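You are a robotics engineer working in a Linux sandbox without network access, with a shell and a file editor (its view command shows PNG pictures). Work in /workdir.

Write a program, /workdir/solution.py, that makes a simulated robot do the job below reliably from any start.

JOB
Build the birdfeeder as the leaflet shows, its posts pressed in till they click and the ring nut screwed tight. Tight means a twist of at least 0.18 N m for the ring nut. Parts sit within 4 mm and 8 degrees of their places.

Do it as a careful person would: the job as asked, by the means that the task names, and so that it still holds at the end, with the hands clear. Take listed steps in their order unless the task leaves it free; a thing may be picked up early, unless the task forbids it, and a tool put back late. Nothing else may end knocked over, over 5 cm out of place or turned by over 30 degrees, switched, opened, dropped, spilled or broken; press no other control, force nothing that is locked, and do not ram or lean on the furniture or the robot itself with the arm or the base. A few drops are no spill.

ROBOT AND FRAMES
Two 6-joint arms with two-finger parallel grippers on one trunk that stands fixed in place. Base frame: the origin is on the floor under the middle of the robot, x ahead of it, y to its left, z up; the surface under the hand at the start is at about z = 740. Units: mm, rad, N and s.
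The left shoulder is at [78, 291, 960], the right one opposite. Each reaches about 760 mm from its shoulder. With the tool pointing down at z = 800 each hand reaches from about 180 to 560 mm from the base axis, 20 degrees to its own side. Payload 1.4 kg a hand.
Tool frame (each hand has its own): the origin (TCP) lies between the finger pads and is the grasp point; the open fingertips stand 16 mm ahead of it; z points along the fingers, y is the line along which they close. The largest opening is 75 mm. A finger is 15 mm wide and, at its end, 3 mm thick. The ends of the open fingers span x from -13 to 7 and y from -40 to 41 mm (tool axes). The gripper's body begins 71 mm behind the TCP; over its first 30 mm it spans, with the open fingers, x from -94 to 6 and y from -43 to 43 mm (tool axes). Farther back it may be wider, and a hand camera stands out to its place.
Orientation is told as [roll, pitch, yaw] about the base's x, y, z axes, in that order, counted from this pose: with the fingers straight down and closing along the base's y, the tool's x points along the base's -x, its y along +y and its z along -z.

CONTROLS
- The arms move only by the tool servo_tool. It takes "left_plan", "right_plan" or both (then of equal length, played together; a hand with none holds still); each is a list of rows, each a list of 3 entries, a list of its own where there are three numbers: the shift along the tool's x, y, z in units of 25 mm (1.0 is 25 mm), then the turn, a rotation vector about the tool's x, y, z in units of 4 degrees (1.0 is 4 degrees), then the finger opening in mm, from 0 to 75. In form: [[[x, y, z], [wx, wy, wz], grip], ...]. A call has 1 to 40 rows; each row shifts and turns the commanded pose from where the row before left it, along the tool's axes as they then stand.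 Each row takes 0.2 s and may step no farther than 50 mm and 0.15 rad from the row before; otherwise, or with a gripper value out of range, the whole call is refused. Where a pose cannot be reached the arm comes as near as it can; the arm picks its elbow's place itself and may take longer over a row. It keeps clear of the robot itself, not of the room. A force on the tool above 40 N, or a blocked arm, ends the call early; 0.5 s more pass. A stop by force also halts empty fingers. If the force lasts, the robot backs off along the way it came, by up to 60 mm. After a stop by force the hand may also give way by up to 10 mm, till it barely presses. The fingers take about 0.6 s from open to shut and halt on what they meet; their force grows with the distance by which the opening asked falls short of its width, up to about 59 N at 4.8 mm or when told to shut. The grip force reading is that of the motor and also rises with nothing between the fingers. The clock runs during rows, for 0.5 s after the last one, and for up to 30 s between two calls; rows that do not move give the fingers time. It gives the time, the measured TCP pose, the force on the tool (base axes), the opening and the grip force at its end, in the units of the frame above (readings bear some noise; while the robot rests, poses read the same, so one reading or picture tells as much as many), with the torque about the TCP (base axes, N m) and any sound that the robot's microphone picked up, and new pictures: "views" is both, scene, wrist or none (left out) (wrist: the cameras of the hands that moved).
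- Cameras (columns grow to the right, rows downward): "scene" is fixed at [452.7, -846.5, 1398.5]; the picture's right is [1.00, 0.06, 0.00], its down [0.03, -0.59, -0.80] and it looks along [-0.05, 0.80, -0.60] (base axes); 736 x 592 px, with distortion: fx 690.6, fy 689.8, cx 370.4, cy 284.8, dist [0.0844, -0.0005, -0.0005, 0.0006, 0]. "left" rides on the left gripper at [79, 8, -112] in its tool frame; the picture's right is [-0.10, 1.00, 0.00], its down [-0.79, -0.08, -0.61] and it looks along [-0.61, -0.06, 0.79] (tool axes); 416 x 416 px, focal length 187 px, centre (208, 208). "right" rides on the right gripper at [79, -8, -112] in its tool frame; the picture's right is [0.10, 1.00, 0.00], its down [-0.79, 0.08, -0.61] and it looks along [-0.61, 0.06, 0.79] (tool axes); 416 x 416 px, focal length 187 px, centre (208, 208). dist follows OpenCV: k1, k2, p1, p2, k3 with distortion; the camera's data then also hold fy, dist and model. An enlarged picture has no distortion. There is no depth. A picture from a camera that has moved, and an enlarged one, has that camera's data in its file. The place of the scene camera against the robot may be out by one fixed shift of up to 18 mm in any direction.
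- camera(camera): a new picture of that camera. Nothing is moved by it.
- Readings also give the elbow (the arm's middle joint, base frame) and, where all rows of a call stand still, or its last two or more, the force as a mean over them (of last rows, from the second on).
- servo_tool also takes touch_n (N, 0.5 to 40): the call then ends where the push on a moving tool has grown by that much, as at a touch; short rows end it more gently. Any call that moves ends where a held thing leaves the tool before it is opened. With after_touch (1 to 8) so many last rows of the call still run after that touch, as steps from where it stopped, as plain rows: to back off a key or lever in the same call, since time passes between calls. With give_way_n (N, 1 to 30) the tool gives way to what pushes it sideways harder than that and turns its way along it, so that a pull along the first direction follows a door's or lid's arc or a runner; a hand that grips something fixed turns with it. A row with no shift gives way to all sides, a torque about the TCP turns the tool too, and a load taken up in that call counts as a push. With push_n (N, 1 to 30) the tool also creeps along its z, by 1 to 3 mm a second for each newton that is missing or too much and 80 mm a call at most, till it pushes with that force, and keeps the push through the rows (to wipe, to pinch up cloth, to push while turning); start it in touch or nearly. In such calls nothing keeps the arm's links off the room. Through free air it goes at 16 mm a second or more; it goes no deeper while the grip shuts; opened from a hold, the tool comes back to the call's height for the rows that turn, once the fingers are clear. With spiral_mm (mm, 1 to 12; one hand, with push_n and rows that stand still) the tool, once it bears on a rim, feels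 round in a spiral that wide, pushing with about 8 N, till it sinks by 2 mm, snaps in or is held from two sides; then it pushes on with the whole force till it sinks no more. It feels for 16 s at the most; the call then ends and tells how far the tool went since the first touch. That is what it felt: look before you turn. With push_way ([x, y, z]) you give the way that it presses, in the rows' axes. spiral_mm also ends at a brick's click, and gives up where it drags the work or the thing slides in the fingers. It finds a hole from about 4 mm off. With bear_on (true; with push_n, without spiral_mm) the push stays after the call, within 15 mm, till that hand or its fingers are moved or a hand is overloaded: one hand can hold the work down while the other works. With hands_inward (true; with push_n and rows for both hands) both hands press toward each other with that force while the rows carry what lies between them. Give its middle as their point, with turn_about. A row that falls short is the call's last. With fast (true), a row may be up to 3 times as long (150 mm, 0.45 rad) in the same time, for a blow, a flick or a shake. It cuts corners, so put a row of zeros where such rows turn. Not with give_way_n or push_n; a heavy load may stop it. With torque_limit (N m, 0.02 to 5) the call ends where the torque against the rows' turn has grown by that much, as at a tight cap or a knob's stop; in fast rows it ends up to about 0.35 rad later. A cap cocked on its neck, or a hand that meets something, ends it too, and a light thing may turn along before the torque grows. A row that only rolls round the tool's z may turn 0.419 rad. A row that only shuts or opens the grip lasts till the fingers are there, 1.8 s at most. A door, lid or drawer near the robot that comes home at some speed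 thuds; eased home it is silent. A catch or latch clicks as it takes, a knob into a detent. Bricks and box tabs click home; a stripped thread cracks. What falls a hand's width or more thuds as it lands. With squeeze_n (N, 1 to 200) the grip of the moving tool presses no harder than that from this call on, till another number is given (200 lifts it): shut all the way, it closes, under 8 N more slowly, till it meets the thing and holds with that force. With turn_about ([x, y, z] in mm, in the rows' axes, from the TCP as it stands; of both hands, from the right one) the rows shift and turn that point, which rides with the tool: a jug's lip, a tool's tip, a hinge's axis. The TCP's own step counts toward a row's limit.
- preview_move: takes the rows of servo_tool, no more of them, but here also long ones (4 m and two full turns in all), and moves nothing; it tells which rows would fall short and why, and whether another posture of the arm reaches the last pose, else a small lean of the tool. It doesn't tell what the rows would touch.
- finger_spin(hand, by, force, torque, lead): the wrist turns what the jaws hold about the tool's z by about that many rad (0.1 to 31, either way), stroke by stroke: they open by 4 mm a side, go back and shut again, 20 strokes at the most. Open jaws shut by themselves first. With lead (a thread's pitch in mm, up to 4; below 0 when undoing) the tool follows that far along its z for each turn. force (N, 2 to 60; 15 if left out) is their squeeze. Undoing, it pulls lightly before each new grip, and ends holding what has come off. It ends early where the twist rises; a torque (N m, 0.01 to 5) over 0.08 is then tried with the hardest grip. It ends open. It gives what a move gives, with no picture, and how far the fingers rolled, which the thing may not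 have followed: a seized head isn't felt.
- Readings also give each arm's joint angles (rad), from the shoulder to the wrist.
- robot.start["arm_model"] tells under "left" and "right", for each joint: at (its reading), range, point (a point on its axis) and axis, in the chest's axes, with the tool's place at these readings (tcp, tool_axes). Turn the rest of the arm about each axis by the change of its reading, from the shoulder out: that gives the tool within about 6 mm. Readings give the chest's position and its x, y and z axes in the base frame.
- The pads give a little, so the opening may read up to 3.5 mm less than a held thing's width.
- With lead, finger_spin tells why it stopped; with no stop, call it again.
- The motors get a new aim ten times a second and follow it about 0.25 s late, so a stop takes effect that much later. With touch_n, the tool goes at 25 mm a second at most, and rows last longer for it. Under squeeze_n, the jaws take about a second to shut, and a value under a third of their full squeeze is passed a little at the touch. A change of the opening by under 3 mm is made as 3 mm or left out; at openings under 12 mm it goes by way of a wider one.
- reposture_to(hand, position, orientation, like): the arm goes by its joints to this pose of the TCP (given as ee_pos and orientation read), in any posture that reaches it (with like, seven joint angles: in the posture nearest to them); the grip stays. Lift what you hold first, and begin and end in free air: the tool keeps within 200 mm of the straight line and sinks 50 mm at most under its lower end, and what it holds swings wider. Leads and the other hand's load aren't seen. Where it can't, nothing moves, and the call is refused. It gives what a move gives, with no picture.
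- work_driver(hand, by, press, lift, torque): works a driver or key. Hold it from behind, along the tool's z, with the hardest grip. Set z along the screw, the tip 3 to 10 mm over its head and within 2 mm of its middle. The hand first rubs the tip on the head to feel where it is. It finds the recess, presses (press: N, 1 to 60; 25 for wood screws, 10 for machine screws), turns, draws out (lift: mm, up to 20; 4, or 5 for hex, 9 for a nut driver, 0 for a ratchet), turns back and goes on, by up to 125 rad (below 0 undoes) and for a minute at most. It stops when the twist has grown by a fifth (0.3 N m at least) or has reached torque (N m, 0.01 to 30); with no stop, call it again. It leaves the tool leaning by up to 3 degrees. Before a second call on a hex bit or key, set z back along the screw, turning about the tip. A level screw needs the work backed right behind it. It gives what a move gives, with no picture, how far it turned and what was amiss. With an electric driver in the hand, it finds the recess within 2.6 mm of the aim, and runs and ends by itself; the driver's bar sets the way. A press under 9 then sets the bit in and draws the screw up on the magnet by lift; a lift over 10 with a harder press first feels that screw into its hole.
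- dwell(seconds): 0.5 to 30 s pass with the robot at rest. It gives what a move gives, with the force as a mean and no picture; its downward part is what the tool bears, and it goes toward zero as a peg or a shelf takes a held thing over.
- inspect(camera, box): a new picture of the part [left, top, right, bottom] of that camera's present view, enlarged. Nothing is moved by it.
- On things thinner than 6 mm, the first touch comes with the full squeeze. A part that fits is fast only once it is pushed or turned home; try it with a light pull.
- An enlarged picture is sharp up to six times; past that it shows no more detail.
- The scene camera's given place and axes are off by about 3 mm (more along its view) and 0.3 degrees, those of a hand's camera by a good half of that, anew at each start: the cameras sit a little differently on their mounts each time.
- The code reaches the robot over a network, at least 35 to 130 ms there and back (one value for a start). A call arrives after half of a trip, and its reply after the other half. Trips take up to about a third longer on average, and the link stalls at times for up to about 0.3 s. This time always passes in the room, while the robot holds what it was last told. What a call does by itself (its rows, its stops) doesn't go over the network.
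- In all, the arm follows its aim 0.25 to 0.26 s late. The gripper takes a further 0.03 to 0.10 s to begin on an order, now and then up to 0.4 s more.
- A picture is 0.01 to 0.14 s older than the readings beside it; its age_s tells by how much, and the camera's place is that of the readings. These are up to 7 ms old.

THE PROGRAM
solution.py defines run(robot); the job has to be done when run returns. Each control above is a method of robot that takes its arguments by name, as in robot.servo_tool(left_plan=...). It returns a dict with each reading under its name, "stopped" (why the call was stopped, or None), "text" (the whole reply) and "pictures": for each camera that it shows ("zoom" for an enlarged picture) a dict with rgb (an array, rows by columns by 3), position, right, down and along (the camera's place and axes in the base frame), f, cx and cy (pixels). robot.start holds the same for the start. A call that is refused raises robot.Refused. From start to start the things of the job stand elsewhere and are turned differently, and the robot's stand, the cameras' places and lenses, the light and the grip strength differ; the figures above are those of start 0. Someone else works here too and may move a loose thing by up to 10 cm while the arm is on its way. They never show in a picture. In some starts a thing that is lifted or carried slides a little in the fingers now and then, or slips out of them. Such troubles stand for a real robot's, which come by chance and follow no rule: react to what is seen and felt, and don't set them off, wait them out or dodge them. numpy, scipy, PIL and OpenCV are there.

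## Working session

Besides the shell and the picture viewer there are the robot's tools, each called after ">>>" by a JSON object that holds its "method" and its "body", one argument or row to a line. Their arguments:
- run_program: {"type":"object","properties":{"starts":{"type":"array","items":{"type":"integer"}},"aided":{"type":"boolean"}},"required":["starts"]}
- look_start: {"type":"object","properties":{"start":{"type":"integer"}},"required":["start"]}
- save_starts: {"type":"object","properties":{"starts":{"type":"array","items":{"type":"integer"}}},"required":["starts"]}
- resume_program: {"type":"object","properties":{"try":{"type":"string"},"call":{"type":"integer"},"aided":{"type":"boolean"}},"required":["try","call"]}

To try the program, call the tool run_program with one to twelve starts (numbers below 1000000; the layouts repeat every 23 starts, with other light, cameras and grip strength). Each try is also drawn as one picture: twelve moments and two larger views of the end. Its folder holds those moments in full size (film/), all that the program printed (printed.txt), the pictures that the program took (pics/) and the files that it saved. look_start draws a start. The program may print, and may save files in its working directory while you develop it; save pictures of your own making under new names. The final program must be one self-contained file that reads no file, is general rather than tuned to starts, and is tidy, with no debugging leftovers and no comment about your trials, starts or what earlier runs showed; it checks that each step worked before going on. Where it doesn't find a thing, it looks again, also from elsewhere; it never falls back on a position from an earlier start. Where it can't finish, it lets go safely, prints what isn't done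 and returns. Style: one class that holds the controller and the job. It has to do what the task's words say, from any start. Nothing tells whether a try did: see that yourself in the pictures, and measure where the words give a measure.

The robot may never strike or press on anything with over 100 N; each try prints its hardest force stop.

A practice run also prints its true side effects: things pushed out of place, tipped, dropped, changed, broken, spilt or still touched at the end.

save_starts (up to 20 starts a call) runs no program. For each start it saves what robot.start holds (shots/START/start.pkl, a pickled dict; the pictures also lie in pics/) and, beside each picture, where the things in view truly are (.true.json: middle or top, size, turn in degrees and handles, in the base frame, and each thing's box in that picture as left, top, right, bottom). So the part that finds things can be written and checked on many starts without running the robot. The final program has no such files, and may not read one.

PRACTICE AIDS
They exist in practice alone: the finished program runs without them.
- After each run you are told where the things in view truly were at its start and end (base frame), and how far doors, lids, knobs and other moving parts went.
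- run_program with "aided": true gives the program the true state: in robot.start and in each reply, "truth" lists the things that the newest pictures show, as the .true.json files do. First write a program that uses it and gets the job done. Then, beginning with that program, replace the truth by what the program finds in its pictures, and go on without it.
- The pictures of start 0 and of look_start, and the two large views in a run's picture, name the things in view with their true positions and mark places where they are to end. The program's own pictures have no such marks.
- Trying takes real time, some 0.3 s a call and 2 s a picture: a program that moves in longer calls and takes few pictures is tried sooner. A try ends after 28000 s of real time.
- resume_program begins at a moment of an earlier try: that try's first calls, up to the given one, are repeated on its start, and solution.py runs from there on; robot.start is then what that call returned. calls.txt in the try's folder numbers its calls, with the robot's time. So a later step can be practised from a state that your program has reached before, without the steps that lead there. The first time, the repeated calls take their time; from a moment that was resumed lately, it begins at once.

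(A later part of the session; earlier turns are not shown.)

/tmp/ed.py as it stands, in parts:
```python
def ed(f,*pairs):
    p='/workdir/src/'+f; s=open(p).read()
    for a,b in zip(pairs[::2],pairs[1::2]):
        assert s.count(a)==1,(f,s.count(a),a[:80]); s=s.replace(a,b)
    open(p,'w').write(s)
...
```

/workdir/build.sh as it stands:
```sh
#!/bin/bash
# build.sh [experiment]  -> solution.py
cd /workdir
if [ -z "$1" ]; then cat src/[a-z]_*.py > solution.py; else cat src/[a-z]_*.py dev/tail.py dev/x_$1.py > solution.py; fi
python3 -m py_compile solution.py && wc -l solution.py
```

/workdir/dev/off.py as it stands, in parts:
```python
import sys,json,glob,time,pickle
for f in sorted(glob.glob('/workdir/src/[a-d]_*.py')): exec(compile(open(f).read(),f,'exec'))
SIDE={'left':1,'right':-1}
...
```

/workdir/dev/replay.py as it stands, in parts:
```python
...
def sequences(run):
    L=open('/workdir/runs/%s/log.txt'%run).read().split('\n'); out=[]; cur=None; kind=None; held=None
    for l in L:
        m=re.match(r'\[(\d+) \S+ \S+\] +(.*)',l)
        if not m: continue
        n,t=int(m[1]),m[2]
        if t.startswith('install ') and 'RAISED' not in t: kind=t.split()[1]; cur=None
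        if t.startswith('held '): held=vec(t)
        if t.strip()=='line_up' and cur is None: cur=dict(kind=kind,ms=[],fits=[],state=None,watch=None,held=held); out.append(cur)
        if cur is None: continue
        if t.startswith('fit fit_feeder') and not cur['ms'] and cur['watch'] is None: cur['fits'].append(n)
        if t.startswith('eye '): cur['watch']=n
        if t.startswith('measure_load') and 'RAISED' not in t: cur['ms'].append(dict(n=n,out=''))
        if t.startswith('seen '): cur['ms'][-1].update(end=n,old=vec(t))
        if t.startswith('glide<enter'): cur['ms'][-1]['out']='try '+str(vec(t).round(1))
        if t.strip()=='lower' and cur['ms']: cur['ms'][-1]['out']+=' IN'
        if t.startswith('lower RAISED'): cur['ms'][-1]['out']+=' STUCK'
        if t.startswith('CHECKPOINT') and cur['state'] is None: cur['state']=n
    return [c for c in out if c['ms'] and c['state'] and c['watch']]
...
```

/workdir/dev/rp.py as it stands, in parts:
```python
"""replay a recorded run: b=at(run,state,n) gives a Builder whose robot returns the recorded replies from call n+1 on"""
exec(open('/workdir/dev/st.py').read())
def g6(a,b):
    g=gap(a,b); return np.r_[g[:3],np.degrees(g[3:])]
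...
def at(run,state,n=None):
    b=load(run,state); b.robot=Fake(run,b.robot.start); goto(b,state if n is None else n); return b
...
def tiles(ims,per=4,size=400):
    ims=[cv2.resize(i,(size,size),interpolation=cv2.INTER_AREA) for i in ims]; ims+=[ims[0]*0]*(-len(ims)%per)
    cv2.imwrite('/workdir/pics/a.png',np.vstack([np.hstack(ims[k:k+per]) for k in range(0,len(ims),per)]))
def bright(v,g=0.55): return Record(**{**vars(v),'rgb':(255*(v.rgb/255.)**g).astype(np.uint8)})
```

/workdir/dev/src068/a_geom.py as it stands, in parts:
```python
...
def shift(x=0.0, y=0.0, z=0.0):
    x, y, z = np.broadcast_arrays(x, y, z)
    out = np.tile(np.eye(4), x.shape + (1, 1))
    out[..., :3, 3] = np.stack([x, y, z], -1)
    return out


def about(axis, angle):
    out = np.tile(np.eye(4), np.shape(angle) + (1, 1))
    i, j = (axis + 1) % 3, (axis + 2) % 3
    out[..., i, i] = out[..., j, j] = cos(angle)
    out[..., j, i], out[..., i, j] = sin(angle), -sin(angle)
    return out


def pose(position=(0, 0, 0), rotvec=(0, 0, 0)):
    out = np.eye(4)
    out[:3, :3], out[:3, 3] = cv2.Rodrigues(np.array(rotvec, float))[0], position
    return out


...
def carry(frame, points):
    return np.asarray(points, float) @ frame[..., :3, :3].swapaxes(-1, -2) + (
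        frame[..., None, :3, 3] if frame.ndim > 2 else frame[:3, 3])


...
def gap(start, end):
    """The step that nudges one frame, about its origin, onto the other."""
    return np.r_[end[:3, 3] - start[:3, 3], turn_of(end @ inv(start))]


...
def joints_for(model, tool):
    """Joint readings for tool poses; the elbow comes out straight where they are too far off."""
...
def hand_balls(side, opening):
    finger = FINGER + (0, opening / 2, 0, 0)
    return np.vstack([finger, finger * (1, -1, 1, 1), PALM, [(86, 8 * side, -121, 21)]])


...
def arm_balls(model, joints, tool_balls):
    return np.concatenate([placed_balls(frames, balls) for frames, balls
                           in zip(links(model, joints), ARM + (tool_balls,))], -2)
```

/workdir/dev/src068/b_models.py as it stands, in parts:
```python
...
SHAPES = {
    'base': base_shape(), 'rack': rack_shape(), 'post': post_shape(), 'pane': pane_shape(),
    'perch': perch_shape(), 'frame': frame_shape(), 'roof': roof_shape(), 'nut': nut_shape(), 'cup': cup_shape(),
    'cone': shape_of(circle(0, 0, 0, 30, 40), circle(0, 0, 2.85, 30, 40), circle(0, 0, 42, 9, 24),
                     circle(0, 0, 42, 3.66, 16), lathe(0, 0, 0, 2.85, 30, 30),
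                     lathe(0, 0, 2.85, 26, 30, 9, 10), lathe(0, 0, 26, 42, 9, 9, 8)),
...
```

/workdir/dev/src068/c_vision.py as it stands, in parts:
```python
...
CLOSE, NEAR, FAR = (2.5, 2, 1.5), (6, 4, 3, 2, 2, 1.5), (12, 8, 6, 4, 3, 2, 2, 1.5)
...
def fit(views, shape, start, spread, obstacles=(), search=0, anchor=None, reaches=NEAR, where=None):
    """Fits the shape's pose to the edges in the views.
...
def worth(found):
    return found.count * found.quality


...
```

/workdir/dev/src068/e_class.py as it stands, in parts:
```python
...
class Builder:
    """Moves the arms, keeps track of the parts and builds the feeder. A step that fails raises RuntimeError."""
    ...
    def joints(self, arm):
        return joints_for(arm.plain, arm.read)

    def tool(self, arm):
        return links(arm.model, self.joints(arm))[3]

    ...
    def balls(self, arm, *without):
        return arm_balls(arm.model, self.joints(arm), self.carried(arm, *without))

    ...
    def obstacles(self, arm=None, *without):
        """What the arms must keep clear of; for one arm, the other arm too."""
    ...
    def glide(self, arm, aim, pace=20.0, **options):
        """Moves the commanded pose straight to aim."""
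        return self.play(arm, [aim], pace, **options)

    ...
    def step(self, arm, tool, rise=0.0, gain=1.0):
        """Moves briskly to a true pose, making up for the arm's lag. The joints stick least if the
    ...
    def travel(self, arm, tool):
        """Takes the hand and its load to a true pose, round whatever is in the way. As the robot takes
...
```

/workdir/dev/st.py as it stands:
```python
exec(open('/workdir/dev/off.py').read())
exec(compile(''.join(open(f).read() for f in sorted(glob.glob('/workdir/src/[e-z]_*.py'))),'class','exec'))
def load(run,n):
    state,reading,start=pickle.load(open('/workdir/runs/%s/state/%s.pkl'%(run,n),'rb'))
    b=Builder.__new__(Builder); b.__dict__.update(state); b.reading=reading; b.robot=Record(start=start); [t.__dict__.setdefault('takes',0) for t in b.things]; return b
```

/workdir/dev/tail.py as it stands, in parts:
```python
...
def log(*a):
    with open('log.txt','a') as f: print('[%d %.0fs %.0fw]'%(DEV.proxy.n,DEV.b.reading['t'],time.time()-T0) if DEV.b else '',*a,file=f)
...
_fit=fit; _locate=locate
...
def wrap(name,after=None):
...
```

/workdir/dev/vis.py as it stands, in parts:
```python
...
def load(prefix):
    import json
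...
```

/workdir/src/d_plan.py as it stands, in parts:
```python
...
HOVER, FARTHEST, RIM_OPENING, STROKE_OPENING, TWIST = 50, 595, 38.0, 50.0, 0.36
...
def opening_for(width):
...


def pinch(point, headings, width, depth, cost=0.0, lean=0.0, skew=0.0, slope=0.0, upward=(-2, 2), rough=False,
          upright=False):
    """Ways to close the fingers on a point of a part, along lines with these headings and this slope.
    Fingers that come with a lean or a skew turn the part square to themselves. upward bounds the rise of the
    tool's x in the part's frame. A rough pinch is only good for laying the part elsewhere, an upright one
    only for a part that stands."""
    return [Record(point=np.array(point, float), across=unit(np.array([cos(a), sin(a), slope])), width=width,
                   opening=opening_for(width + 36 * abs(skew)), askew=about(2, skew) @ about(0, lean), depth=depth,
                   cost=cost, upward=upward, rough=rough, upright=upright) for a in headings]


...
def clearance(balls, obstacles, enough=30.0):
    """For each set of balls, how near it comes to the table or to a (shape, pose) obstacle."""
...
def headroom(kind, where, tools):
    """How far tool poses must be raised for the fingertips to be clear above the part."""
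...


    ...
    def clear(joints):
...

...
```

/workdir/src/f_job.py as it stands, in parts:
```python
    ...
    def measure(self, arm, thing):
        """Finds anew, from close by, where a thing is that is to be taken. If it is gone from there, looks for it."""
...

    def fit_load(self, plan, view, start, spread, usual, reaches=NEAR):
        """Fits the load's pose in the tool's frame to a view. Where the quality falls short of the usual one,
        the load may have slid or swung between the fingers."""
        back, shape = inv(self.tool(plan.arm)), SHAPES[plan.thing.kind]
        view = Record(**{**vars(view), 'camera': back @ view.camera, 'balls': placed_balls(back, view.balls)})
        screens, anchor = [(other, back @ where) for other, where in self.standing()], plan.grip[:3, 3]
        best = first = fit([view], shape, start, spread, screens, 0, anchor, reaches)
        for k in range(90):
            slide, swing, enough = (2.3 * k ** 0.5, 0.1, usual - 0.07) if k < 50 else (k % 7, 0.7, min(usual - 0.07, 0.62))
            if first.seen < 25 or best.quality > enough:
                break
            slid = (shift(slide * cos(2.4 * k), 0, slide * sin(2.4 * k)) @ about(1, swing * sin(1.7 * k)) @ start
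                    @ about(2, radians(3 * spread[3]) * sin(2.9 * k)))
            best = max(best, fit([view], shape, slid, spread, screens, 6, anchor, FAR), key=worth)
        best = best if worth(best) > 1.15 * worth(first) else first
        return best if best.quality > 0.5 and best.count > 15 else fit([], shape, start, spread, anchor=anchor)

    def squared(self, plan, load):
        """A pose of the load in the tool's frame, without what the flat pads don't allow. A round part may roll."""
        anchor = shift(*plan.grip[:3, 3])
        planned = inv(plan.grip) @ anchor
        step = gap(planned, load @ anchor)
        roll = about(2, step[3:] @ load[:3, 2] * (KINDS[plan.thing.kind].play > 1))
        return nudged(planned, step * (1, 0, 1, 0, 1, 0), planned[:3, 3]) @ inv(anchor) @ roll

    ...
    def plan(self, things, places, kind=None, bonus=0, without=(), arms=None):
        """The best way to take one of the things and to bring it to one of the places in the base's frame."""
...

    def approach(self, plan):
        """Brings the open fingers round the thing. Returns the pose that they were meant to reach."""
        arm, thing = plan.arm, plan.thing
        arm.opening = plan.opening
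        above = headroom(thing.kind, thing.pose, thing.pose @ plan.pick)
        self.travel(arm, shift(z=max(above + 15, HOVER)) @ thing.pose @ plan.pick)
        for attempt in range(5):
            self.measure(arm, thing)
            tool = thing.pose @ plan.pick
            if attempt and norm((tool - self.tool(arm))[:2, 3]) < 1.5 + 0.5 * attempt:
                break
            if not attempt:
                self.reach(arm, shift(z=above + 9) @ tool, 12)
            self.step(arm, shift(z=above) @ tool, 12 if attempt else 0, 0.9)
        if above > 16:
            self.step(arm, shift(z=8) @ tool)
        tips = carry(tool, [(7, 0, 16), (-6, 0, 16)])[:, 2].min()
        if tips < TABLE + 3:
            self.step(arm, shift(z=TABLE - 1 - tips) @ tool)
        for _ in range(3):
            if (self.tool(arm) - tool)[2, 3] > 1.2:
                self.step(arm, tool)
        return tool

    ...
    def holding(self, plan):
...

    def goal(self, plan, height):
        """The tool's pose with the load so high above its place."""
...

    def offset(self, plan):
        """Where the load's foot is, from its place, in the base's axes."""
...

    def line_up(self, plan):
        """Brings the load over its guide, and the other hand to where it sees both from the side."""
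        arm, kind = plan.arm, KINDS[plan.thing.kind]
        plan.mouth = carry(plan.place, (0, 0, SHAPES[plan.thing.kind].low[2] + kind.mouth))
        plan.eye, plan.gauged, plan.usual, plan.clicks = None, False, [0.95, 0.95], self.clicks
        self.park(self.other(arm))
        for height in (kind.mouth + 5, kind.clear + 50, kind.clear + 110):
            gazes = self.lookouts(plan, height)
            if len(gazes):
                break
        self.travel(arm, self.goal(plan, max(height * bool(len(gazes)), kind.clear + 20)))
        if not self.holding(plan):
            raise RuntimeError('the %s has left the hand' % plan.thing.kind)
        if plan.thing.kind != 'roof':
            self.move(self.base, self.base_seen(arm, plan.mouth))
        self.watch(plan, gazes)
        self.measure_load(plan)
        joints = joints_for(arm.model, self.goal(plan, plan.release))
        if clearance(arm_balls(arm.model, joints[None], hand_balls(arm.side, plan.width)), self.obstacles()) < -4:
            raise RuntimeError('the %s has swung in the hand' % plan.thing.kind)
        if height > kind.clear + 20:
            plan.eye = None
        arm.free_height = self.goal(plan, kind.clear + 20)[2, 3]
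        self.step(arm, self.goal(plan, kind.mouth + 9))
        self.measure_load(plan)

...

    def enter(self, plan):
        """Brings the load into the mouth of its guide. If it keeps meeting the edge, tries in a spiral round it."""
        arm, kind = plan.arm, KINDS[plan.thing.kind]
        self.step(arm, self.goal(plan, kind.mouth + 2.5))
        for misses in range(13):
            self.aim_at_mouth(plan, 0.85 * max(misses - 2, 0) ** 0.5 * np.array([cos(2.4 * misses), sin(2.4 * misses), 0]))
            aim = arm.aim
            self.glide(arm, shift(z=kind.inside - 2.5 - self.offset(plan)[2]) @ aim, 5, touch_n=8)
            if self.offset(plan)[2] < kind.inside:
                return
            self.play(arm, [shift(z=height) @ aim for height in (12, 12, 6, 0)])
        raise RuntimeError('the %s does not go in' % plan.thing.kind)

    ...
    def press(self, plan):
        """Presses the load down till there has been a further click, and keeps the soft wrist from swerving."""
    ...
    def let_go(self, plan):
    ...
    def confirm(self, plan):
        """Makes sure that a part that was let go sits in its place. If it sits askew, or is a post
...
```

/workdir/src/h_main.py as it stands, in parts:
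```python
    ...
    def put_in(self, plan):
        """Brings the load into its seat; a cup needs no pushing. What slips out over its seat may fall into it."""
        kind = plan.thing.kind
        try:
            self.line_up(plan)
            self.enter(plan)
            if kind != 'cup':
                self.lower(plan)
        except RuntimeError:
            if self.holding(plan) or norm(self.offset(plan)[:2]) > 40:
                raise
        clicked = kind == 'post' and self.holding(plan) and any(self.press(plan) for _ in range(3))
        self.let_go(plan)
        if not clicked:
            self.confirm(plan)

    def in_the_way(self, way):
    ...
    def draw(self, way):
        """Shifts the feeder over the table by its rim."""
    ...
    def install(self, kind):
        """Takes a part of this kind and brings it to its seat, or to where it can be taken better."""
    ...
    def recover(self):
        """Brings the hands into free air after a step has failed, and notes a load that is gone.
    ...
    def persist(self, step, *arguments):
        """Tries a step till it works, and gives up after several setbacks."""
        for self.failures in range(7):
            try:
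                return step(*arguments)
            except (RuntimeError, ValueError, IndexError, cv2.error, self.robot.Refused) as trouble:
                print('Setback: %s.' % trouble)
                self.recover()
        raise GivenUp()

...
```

View /workdir/pics/a.png

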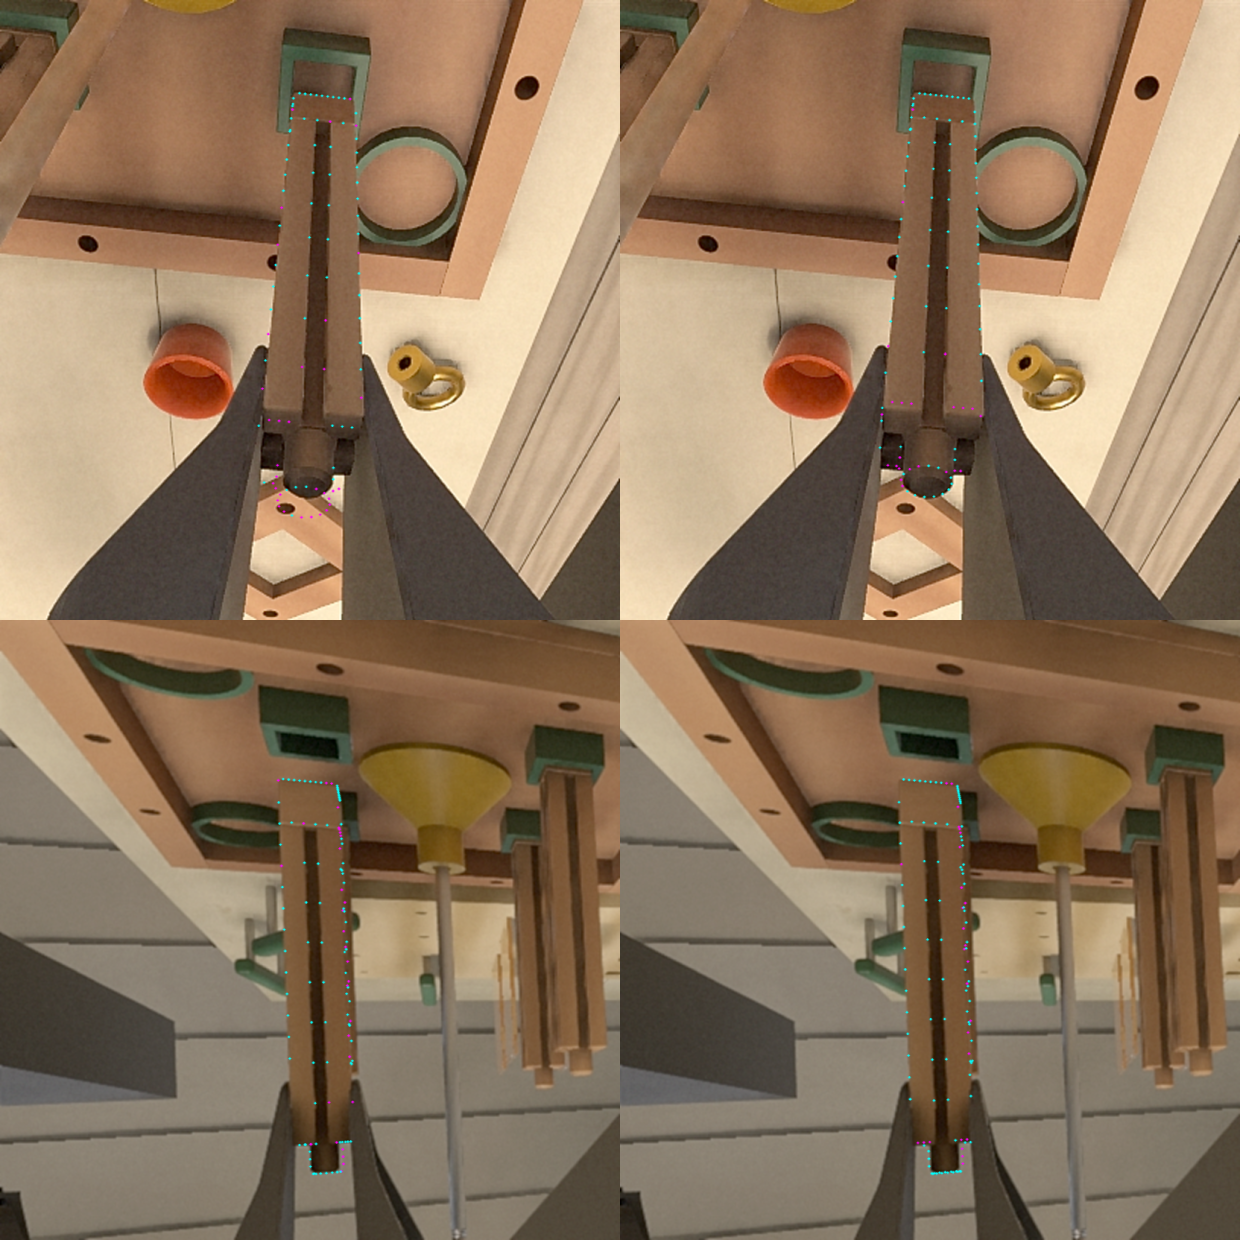

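```bash
cd /workdir && cat > /tmp/t6.py <<'EOF'
exec(open('/workdir/dev/rp.py').read())
b=at('069_start99',284); b.failures=0
ims=[]
_f=Builder.fit_load
def fl(b,plan,view,start,spread,usual,reaches=NEAR):
    r=_f(b,plan,view,start,spread,usual,reaches); r0=_f(b,plan,view,start,spread,0,reaches)
    T=b.tool(plan.arm); d=lambda P:g6(T@inv(plan.grip),T@P).round(1)
    print('n',b.robot.n,'usual',round(usual,2),'start',d(start)[:3],'first q%.2f %d'%(r0.quality,r0.count),d(r0.pose)[:3],'best q%.2f %d'%(r.quality,r.count),d(r.pose))
    if usual and b.robot.n<308:
        for x in r,: ims.append(draw(bright(view,0.7),[(SHAPES['post'],T@x.pose)]))
    return r
Builder.fit_load=fl
def stop(b,p): raise StopIteration
Builder.lower=stop
try: b.install('post')
except StopIteration: pass
tiles(ims,4,460)
EOF
python3 /tmp/t6.py | cut -c1-170 | head -50
```

```text
n 303 usual 0.95 start [-0.  -0.7 -0.7] first q0.69 67 [-0.5 -1.   0.2] best q0.72 97 [ -0.    3.9 -10.9   2.5  -0.1  -1.3]
n 304 usual 0.95 start [  0.2   3.9 -10.9] first q0.52 66 [  0.    0.6 -11.3] best q0.76 99 [-0.2  0.  -2.  -0.9 -0.5 -1.8]
n 304 usual 0 start [-0.  -0.7 -0.7] first q0.69 67 [-0.5 -1.   0.2] best q0.69 67 [-0.5 -1.   0.2  0.5  0.1 -0.1]
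n 304 usual 0 start [ 0.  0. -2.] first q0.69 67 [-0.5 -0.1 -2. ] best q0.69 67 [-0.5 -0.1 -2.  -0.5  0.1 -0.1]
n 304 usual 0 start [ 0.   0.9 -4.1] first q0.60 61 [-0.4  0.8 -3.4] best q0.60 61 [-0.4  0.8 -3.4  3.  -0.  -0.1]
n 304 usual 0 start [-0.   1.4 -5.4] first q0.61 71 [ 0.7  7.1 -2.1] best q0.61 71 [ 0.7  7.1 -2.1  3.9 -0.8 -0.8]
n 304 usual 0 start [-0.   2.2 -7.2] first q0.61 72 [ 0.6  5.9 -8.1] best q0.61 72 [ 0.6  5.9 -8.1  3.2 -0.7 -0.6]
n 304 usual 0 start [-0.   3.1 -9. ] first q0.60 71 [ 0.6  5.6 -8.2] best q0.60 71 [ 0.6  5.6 -8.2  3.  -0.7 -0.5]
n 304 usual 0 start [ -0.    3.9 -10.9] first q0.57 67 [ 0.9  6.  -9.2] best q0.57 67 [ 0.9  6.  -9.2  2.9 -0.8 -0.6]
n 304 usual 0 start [ -0.    4.8 -12.7] first q0.65 79 [  1.1   8.6 -12.1] best q0.65 79 [  1.1   8.6 -12.1   3.4  -0.8  -0.6]
n 304 usual 0 start [ -0.1   5.7 -14.5] first q0.68 84 [  1.2  10.3 -12.9] best q0.68 84 [  1.2  10.3 -12.9   3.4  -0.7  -0.6]
n 304 usual 0 start [ -0.1   6.5 -16.3] first q0.57 75 [  0.9   6.7 -16.2] best q0.57 75 [  0.9   6.7 -16.2   2.5  -0.8  -1.1]
n 306 usual 0.72 start [ 0.2  3.  -9.5] first q0.65 71 [ 0.1  2.7 -8.9] best q0.65 71 [ 0.1  2.7 -8.9  2.7 -0.3 -0. ]
n 307 usual 0.7 start [ 0.2  3.  -9.5] first q0.00 0 [ 0.2  3.  -9.5] best q0.83 101 [-0.5  0.9 -2.4  3.4 -0.8 -2.3]
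n 307 usual 0 start [ 0.2  3.  -9.5] first q0.65 71 [ 0.1  2.7 -8.9] best q0.65 71 [ 0.1  2.7 -8.9  2.7 -0.3 -0. ]
n 307 usual 0 start [ 0.   1.  -2.4] first q0.55 55 [-0.3  0.2 -2.3] best q0.55 55 [-0.3  0.2 -2.3  2.9  0.   0. ]
n 307 usual 0 start [ 0.   0.6 -3.7] first q0.00 0 [ 0.   0.6 -3.7] best q0.00 0 [ 0.   0.6 -3.7  3.2 -0.1  0. ]
n 307 usual 0 start [ 0.1  0.3 -3.3] first q0.72 84 [-0.2  1.3 -2.4] best q0.72 84 [-0.2  1.3 -2.4  3.4 -0.6  0.3]
n 307 usual 0 start [ 0.1  1.1 -5.2] first q0.54 67 [-0.5  0.2 -5.1] best q0.54 67 [-0.5  0.2 -5.1  2.4 -0.2 -0. ]
n 307 usual 0 start [ 0.1  1.9 -7. ] first q0.00 0 [ 0.1  1.9 -7. ] best q0.00 0 [ 0.1  1.9 -7.   2.7 -0.3 -0. ]
n 307 usual 0 start [ 0.1  2.7 -8.9] first q0.00 0 [ 0.1  2.7 -8.9] best q0.00 0 [ 0.1  2.7 -8.9  2.7 -0.3 -0. ]
n 307 usual 0 start [  0.1   3.5 -10.7] first q0.00 0 [  0.1   3.5 -10.7] best q0.00 0 [  0.1   3.5 -10.7   2.7  -0.3  -0. ]
n 307 usual 0 start [  0.1   4.3 -12.5] first q0.58 76 [ -0.    1.7 -12.8] best q0.58 76 [ -0.    1.7 -12.8   1.9  -0.5  -0.2]
n 307 usual 0 start [  0.1   5.1 -14.4] first q0.00 0 [  0.1   5.1 -14.4] best q0.00 0 [  0.1   5.1 -14.4   2.7  -0.3  -0. ]
n 309 usual 0.7 start [  0.1   3.7 -11.7] first q0.63 64 [ -0.6   3.1 -10.4] best q0.63 64 [ -0.6   3.1 -10.4   2.6   0.1  -0.1]
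n 310 usual 0.7 start [  0.1   3.7 -11.7] first q0.61 68 [  0.5   5.5 -13. ] best q0.64 78 [ 1.1 10.4 -2.3  5.1 -1.3 -1.7]
n 310 usual 0 start [  0.1   3.7 -11.7] first q0.63 64 [ -0.6   3.1 -10.4] best q0.63 64 [ -0.6   3.1 -10.4   2.6   0.1  -0.1]
n 310 usual 0 start [ 0.4 10.4 -2.3] first q0.00 0 [ 0.4 10.4 -2.3] best q0.00 0 [ 0.4 10.4 -2.3  5.1 -0.2 -0. ]
n 310 usual 0 start [ 0.   1.4 -6.1] first q0.57 58 [-0.4  1.4 -5.8] best q0.57 58 [-0.4  1.4 -5.8  3.1  0.  -0. ]
n 310 usual 0 start [-0.5  0.8 -4.9] first q0.60 74 [ 0.4  6.3 -3.8] best q0.60 74 [ 0.4  6.3 -3.8  4.  -0.5  0.5]
n 310 usual 0 start [-0.6  1.6 -6.8] first q0.00 0 [-0.6  1.6 -6.8] best q0.00 0 [-0.6  1.6 -6.8  2.6  0.1 -0.1]
n 310 usual 0 start [-0.6  2.3 -8.6] first q0.00 0 [-0.6  2.3 -8.6] best q0.00 0 [-0.6  2.3 -8.6  2.6  0.1 -0.1]
n 310 usual 0 start [ -0.6   3.1 -10.4] first q0.00 0 [ -0.6   3.1 -10.4] best q0.00 0 [ -0.6   3.1 -10.4   2.6   0.1  -0.1]
n 310 usual 0 start [ -0.6   3.9 -12.3] first q0.63 70 [  0.5   5.6 -13. ] best q0.63 70 [  0.5   5.6 -13.    3.   -0.6   0.3]
n 310 usual 0 start [ -0.7   4.6 -14.1] first q0.59 66 [  0.6   6.1 -13. ] best q0.59 66 [  0.6   6.1 -13.    2.9  -0.6   0.3]
n 310 usual 0 start [ -0.7   5.4 -16. ] first q0.56 63 [  0.5   5.2 -15.1] best q0.56 63 [  0.5   5.2 -15.1   2.2  -0.5   0.3]
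n 312 usual 0.7 start [  0.2   3.9 -12.6] first q0.67 68 [ -0.3   3.4 -11. ] best q0.67 68 [ -0.3   3.4 -11.    2.4  -0.1  -0.1]
n 313 usual 0.7 start [  0.2   3.9 -12.6] first q0.57 75 [  0.7   6.8 -13.2] best q0.68 76 [  0.7  13.4 -13.    5.9  -1.   -4.6]
n 313 usual 0 start [  0.2   3.9 -12.6] first q0.67 68 [ -0.3   3.4 -11. ] best q0.67 68 [ -0.3   3.4 -11.    2.4  -0.1  -0.1]
n 313 usual 0 start [  0.6  13.5 -13. ] first q0.00 0 [  0.6  13.5 -13. ] best q0.00 0 [  0.6  13.5 -13.    5.9  -0.2   0. ]
n 313 usual 0 start [  0.2   4.8 -14.6] first q0.00 0 [  0.2   4.8 -14.6] best q0.00 0 [  0.2   4.8 -14.6   2.1  -0.1   0. ]
n 313 usual 0 start [-0.3  1.1 -5.5] first q0.54 67 [ 0.3  3.2 -5.8] best q0.54 67 [ 0.3  3.2 -5.8  2.8 -0.6  0.6]
n 313 usual 0 start [-0.3  1.8 -7.3] first q0.52 66 [ 0.2  2.7 -5.9] best q0.52 66 [ 0.2  2.7 -5.9  2.5 -0.5  0.6]
n 313 usual 0 start [-0.3  2.6 -9.2] first q0.00 0 [-0.3  2.6 -9.2] best q0.00 0 [-0.3  2.6 -9.2  2.4 -0.1 -0.1]
n 313 usual 0 start [ -0.3   3.4 -11. ] first q0.50 66 [  0.6   5.1 -12.6] best q0.50 66 [  0.6   5.1 -12.6   3.   -0.6   0.6]
n 313 usual 0 start [ -0.3   4.2 -12.9] first q0.55 73 [  0.7   6.9 -13.2] best q0.55 73 [  0.7   6.9 -13.2   3.2  -0.6   0.3]
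n 313 usual 0 start [ -0.3   4.9 -14.7] first q0.00 0 [ -0.3   4.9 -14.7] best q0.00 0 [ -0.3   4.9 -14.7   2.4  -0.1  -0.1]
n 313 usual 0 start [ -0.4   5.7 -16.6] first q0.00 0 [ -0.4   5.7 -16.6] best q0.00 0 [ -0.4   5.7 -16.6   2.4  -0.1  -0.1]
n 315 usual 0.7 start [  0.3   4.6 -13.6] first q0.57 57 [ -0.3   4.  -12.4] best q0.67 81 [ 0.1  3.1 -9.9  2.4 -0.3 -0.6]
n 316 usual 0.7 start [  0.3   4.6 -13.6] first q0.54 71 [  0.8   6.9 -12.5] best q0.63 75 [ 3.3 26.3 -1.9  8.3 -1.4  3.9]
```

View /workdir/pics/a.png

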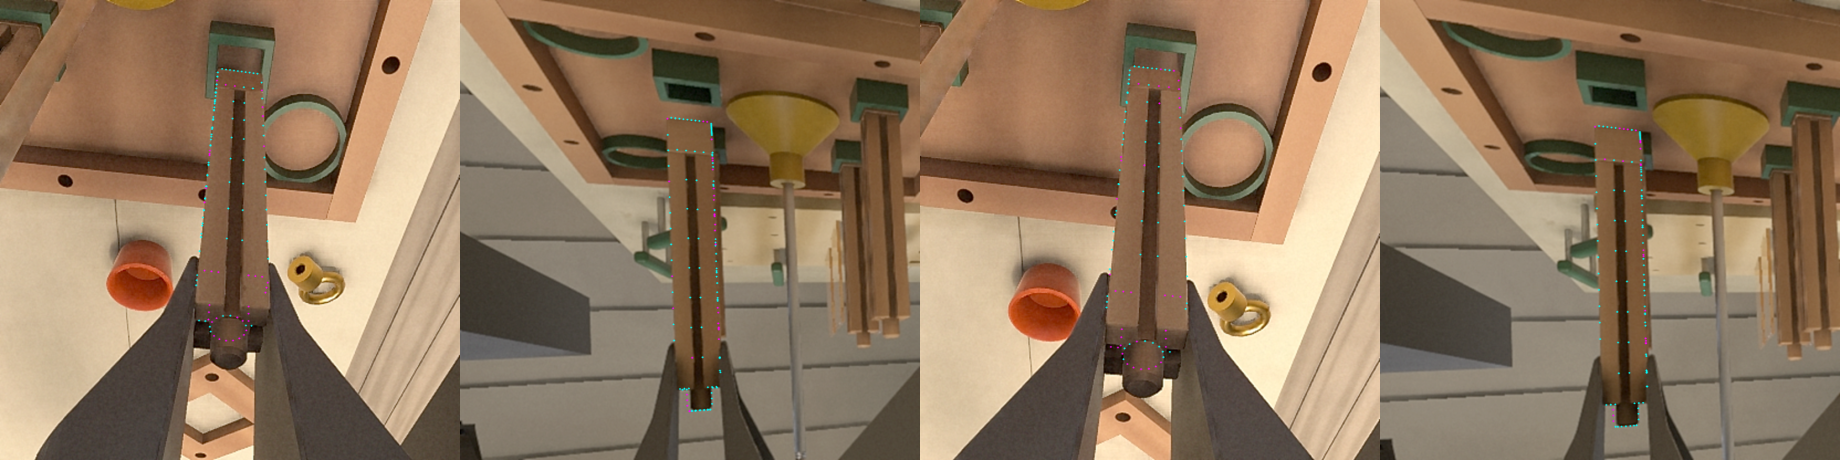

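```bash
cd /workdir && grep -n "ROD_TOP.*=" src/b_models.py | head -2; for f in runs/06[249]_start*/log.txt; do awk '/install nut/{n=1} n&&/glide<enter/{gsub(/\[/," "); gsub(/\]/," "); for(i=1;i<=NF;i++) if($i=="rot") printf "%s ",$(i-1)} n&&/glide<lower/{gsub(/\[/," "); gsub(/\]/," "); for(i=1;i<=NF;i++) if($i=="rot") printf "L%s ",$(i-1)} END{printf "| "}' $f; done
```

```text
100:FLOOR, RIM, SOCKET_TOP, RING_TOP, ROD_TOP, RACK_TOP = 8.5, 24.0, 21.9, 16.1, 222.0, 18.0
2.94 0.39 L-1.5 | 0.97 L-0.46 | 0.39 L0.21 | | 0.64 L0.2 | | | 4.35 1.41 L0.93 | 3.56 4.29 3.6 3.21 -0.24 L-0.5 | -1.05 L-1.15 | | 1.14 L0.89 | -0.92 L-1.09 | 1.22 L0.62 | -0.56 L-0.69 | -0.24 L-0.7 | 0.22 L-0.12 | 1.53 L1.17 | 0.76 L-1.21 | | 4.57 6.06 5.67 4.52 5.91 1.03 L0.65 | 0.98 L0.65 | 2.49 -0.86 L-1.01 | 4.31 0.78 L0.45 | 0.51 L-0.52 | 0.71 L0.4 | 0.47 L0.13 | 0.41 L0.31 | | 2.84 -1.21 L-1.31 | 2.09 | 0.93 L0.51 | 0.31 L0.33 | 3.08 -0.57 L-0.87 | 4.04 3.94 0.31 L-0.38 | 1.28 L1.11 | 
```

```bash
cd /workdir && cat > /tmp/t7.py <<'EOF'
exec(open('/workdir/dev/rp.py').read())
b=load('069_start94',826); p=b.p; arm=p.arm; t=p.thing
tool=t.pose@p.pick
for h in (0,10,20,30):
    j=joints_for(arm.model,shift(z=h)@tool); print(h,clearance(arm_balls(arm.model,j[None],hand_balls(arm.side,p.opening)),b.obstacles(None,t)))
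print(clearance(b.balls(arm)[None],b.obstacles(None,t)))
EOF
python3 /tmp/t7.py; grep "fit measure" runs/06[249]_start*/log.txt | tr -d '[]' | awk '{r=sqrt($(NF)^2+$(NF-1)^2+$(NF-2)^2); if(r>6) print $1,$6,$7,$8,r}' | cut -c6-100
```

```text
0 [-53.79]
10 [-50.82]
20 [-45.79]
30 [-35.79]
[-18.73]
062_start19/log.txt:813 nut q0.66 64 7.72937
062_start35/log.txt:812 nut q0.68 79 15.1313
062_start35/log.txt:831 nut q0.80 78 20.6432
064_start38/log.txt:807 nut q0.28 22 10.1904
064_start43/log.txt:809 nut q0.50 54 23.8918
064_start43/log.txt:832 nut q0.17 18 29.5026
064_start43/log.txt:883 nut q0.64 71 20.8353
064_start43/log.txt:902 nut q0.65 63 19.3557
064_start70/log.txt:784 nut q0.76 87 21.136
064_start70/log.txt:803 nut q0.76 74 22.2037
064_start76/log.txt:753 nut q0.72 85 6.68374
064_start76/log.txt:765 nut q0.46 45 13.8018
069_start94/log.txt:824 nut q0.88 86 23.0125
```

```bash
cd /workdir && cp -r src dev/src069 && cat > /tmp/e.py <<'EOF'
exec(open('/workdir/dev/ed.py').read())
ed('d_plan.py',"""                   opening=opening_for(width + 36 * abs(skew)), askew=about(2, skew) @ about(0, lean), depth=depth,
                   cost=cost, upward""","""                   opening=opening_for(width + 36 * abs(skew) + 22 * abs(lean)), askew=about(2, skew) @ about(0, lean),
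                   depth=depth, cost=cost, upward""")
ed('f_job.py',"""        above = headroom(thing.kind, thing.pose, thing.pose @ plan.pick)
        self.travel(arm, shift(z=max(above + 15, HOVER)) @ thing.pose @ plan.pick)
        for attempt in range(5):
            self.measure(arm, thing)
            tool = thing.pose @ plan.pick
""","""        planned = thing.pose @ plan.pick
        above = headroom(thing.kind, thing.pose, planned)
        self.travel(arm, shift(z=max(above + 15, HOVER)) @ planned)
        for attempt in range(5):
            self.measure(arm, thing)
            tool = thing.pose @ plan.pick
            if self.cramped(plan, tool) or thing.grip is None and norm(gap(planned, tool)[3:]) > 0.2:
                raise RuntimeError('the %s lies otherwise than it had seemed' % thing.kind)
""",
"""    def approach(self, plan):""","""    def cramped(self, plan, tool):
        \"\"\"Whether the arm would run into something with its tool at this pose.\"\"\"
        arm = plan.arm
        balls = arm_balls(arm.model, joints_for(arm.model, tool)[None], hand_balls(arm.side, plan.width))
        return clearance(balls, self.obstacles(None, plan.thing))[0] < -4

    def approach(self, plan):""",
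"""        joints = joints_for(arm.model, self.goal(plan, plan.release))
        if clearance(arm_balls(arm.model, joints[None], hand_balls(arm.side, plan.width)), self.obstacles()) < -4:
""","""        if self.cramped(plan, self.goal(plan, plan.release)):
""",
"""            if self.offset(plan)[2] < kind.inside:
                return
""","""            if self.offset(plan)[2] < kind.inside or self.caught(plan):
                return
""",
"""    def enter(self, plan):""","""    def caught(self, plan):
        \"\"\"Whether the load's seat has taken hold of it: it has clicked, or doesn't follow a light pull.\"\"\"
        arm, start, height = plan.arm, plan.arm.read, self.offset(plan)[2]
        if self.clicks > plan.clicks or height > 4:
            return self.clicks > plan.clicks
        self.glide(arm, shift(z=20) @ start, 10)
        stuck = self.offset(plan)[2] < height + 6
        if stuck:
            self.glide(arm, start, 10)
        return stuck

    def enter(self, plan):""",
"""        best = first = fit([view], shape, start, spread, screens, 0, anchor, reaches)
        for k""","""
        def proof(found):
            return worth(found) * found.quality / (1 + norm(found.pivot - carry(start, anchor)) / 50)

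        best = first = fit([view], shape, start, spread, screens, 0, anchor, reaches)
        for k""",
"6, anchor, FAR), key=worth)\n        best = best if worth(best) > 1.15 * worth(first) else first","6, anchor, FAR), key=proof)\n        best = best if proof(best) > 1.15 * proof(first) else first")
ed('h_main.py',"""        except RuntimeError:
            if self.holding(plan) or norm(self.offset(plan)[:2]) > 40:
                raise
        clicked = kind == 'post' and self.holding(plan) and any(self.press(plan) for _ in range(3))
        self.let_go(plan)
        if not clicked:
            self.confirm(plan)
""","""            if kind == 'post' and not any(self.press(plan) for _ in range(2)):
                plan.thing.grip = plan.grip
                raise RuntimeError('the post does not click')
        except RuntimeError:
            if norm(self.offset(plan)[:2]) > 40 or self.holding(plan) and not self.caught(plan):
                raise
        self.let_go(plan)
        if kind != 'post' or self.clicks == plan.clicks:
            self.confirm(plan)
""",
"""        for self.failures in range(7):
            try:
                return step(*arguments)
            except (RuntimeError, ValueError, IndexError, cv2.error, self.robot.Refused) as trouble:
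                print('Setback: %s.' % trouble)
                self.recover()
""","""        troubles = RuntimeError, ValueError, IndexError, cv2.error, self.robot.Refused
        for self.failures in range(7):
            try:
                return step(*arguments)
            except troubles as trouble:
                print('Setback: %s.' % trouble)
                with suppress(*troubles):
                    self.recover()
""")
EOF
python3 /tmp/e.py; head -22 src/a_geom.py
```

```text
"""Builds the birdfeeder with two soft arms, guided by the cameras on the hands.

Poses are 4 x 4 matrices (or stacks of them) in mm. A part's own frame has its origin in the
middle of its foot and its z pointing up, as the part stands in the finished feeder.
"""
from itertools import product
from types import SimpleNamespace as Record

import cv2
import numpy as np
from numpy import cos, pi, radians, sin
from numpy.linalg import inv, norm
from scipy.ndimage import binary_fill_holes
from scipy.optimize import least_squares
from scipy.sparse.csgraph import dijkstra
from scipy.spatial.distance import cdist
from scipy.spatial.transform import Rotation

TABLE = 740.0


# ---------------------------------------------------------------- poses
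```

```bash
cd /workdir && sed -i 's/^from itertools import product/from contextlib import suppress\nfrom itertools import product/' src/a_geom.py && cat > /tmp/t8.py <<'EOF'
import sys,re
src=open('/workdir/dev/rp.py').read()
st=open('/workdir/dev/st.py').read().replace('/workdir/src/','/workdir/dev/src069/')
off=open('/workdir/dev/off.py').read().replace('/workdir/src/','/workdir/dev/src069/')
exec(off); exec(st.split('\n',1)[1]); exec(src.split('\n',2)[2])
new=open('/workdir/src/f_job.py').read(); a=new.index('    def fit_load'); z=new.index('    def squared')
exec('class N:\n'+new[a:z])
_f=Builder.fit_load; _fit=fit; memo={}
def fit(views,shape,start,*a,**k):
    if memo.get('on'):
        key=(len(views),start.tobytes(),a[2] if len(a)>2 else None)
        if key not in memo: memo[key]=_fit(views,shape,start,*a,**k)
        return memo[key]
    return _fit(views,shape,start,*a,**k)
def fl(b,plan,view,start,spread,usual,reaches=NEAR):
    memo.clear(); memo['on']=True
    r=_f(b,plan,view,start,spread,usual,reaches); r1=N.fit_load(b,plan,view,start,spread,usual,reaches); memo.clear()
    T=b.tool(plan.arm); d=lambda P:g6(T@inv(plan.grip),T@P).round(1)
    if norm(gap(r.pose,r1.pose)[:3])>1.5: print(run,b.robot.n,plan.thing.kind,'own' if spread[1]<1 else 'side','start',d(start)[:3],'old q%.2f %d'%(r.quality,r.count),d(r.pose)[:3],'new q%.2f %d'%(r1.quality,r1.count),d(r1.pose)[:3],flush=True); b.flag=True
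    return r
Builder.fit_load=fl
def stop(b,p,*a):
    if b.flag: T=b.tool(p.arm); print('   final',g6(T@inv(p.grip),T@inv(p.thing.grip)).round(1),flush=True)
    raise StopIteration
_a=Builder.aim_at_mouth
def aim(b,p,x): _a(b,p,x); stop(b,p)
Builder.aim_at_mouth=aim
for run in sys.argv[1:]:
    L=open('/workdir/runs/%s/log.txt'%run).read().split('\n')
    for k,l in enumerate(L):
        if 'CHECKPOINT placed' in l and ' install ' in L[k+1]:
            n=int(l[1:].split()[0]); b=at(run,n); b.failures=0; b.flag=False
            try: b.install(L[k+1].split()[-1])
            except StopIteration: pass
            except Exception as e: print(run,n,'exc',repr(e)[:80],flush=True)
    print('done',run,flush=True)
EOF
grep -n "src" dev/off.py | head -3
export OMP_NUM_THREADS=1 OPENBLAS_NUM_THREADS=1
nohup python3 /tmp/t8.py 069_start99 069_start91 069_start93 069_start95 069_start97 069_start101 > /tmp/r1.txt 2>&1 &
nohup python3 /tmp/t8.py 069_start90 069_start92 069_start94 069_start96 069_start98 069_start100 > /tmp/r2.txt 2>&1 &
sleep 240; cat /tmp/r1.txt /tmp/r2.txt | cut -c1-200
```

```text
2:for f in sorted(glob.glob('/workdir/src/[a-d]_*.py')): exec(compile(open(f).read(),f,'exec'))
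069_start99 227 post own start [0.  0.  0.9] old q0.63 81 [-4.9 -0.9 -9. ] new q0.67 74 [-0.6 -0.9  4.8]
   final [ 0.5 -0.5  2.1 -0.3 -0.4  0.1]
069_start99 303 post own start [-0.  -0.7 -0.7] old q0.72 97 [ -0.    3.9 -10.9] new q0.74 92 [-0.4 -1.3  0.7]
069_start99 310 post side start [  0.1   3.7 -11.7] old q0.64 78 [ 1.1 10.4 -2.3] new q0.61 68 [  0.5   5.5 -13. ]
   final [ 0.1  3.  -9.6  2.4 -0.3 -0.6]
069_start99 485 pane own start [-0.   0.   1.7] old q0.72 59 [  1.  -10.   -5.1] new q0.75 60 [1.  4.6 8.2]
   final [ 1.  -0.3  1.4 -0.2 -0.7 -0.6]
done 069_start99
069_start91 361 pane own start [-0.   0.6  0.9] old q0.88 68 [-0.1  2.4 -0.3] new q0.93 70 [-0.4  4.  -6.7]
   final [-0.2  1.4 -6.  -1.2 -0.1  0.1]
069_start91 401 pane own start [-1.2  0.   1.4] old q0.86 70 [ 0.8 -0.8 -9.7] new q0.86 69 [ 2.6 -0.7 -5.5]
   final [-1.6 -1.  -4.2 -0.5 -0.   0. ]
069_start90 432 pane own start [-2.  -0.2 -3.2] old q0.81 66 [-2.3  0.2 -3. ] new q0.88 70 [-10.6  -0.7  -4.9]
   final [-1.6  0.4 -3.2  0.1  0.9  0.1]
069_start90 749 exc RuntimeError('the washer was not where it had been')
069_start90 825 nut side start [-1.7  1.2  3.3] old q0.80 45 [-0.1  3.3  2.3] new q0.84 49 [-0.9  1.   2.5]
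069_start90 837 nut side start [-1.7  1.1  3.2] old q0.72 44 [-2.  -0.5  3. ] new q0.77 47 [-1.   2.9  3. ]
   final [-1.8  1.1  3.2 -0.3  0.1  0.1]
done 069_start90
069_start92 211 post own start [ 0.  -1.8  0.7] old q0.74 90 [ 0.2 -3.5  2.5] new q0.74 75 [ 0.  -1.7  0.5]
   final [ 0.1 -2.4  1.3 -2.5 -0.1 -0.9]
069_start92 477 cup own start [-0.3  0.3  2.4] old q0.74 45 [ 1.2 -1.1  1.7] new q0.81 47 [ 3.9 -4.3  0.9]
   final [ 0.   0.1  2.3 -0.   0.   0.5]
069_start92 580 exc RuntimeError('the perch was not gripped well')
done 069_start92
069_start94 232 post own start [ 1.2 -0.2 -2.4] old q0.85 96 [ 0.3  0.4 -2.1] new q0.80 72 [ 1.8 -0.1 -3. ]
   final [ 1.1  0.  -2.4  0.1 -0.   0. ]
```

```bash
cd /workdir && cat >> dev/x_job.py <<'EOF'
wrap('caught',lambda b,r,*p:log('  caught ->',r))
EOF
./build.sh job
```

```text
2508 solution.py
```

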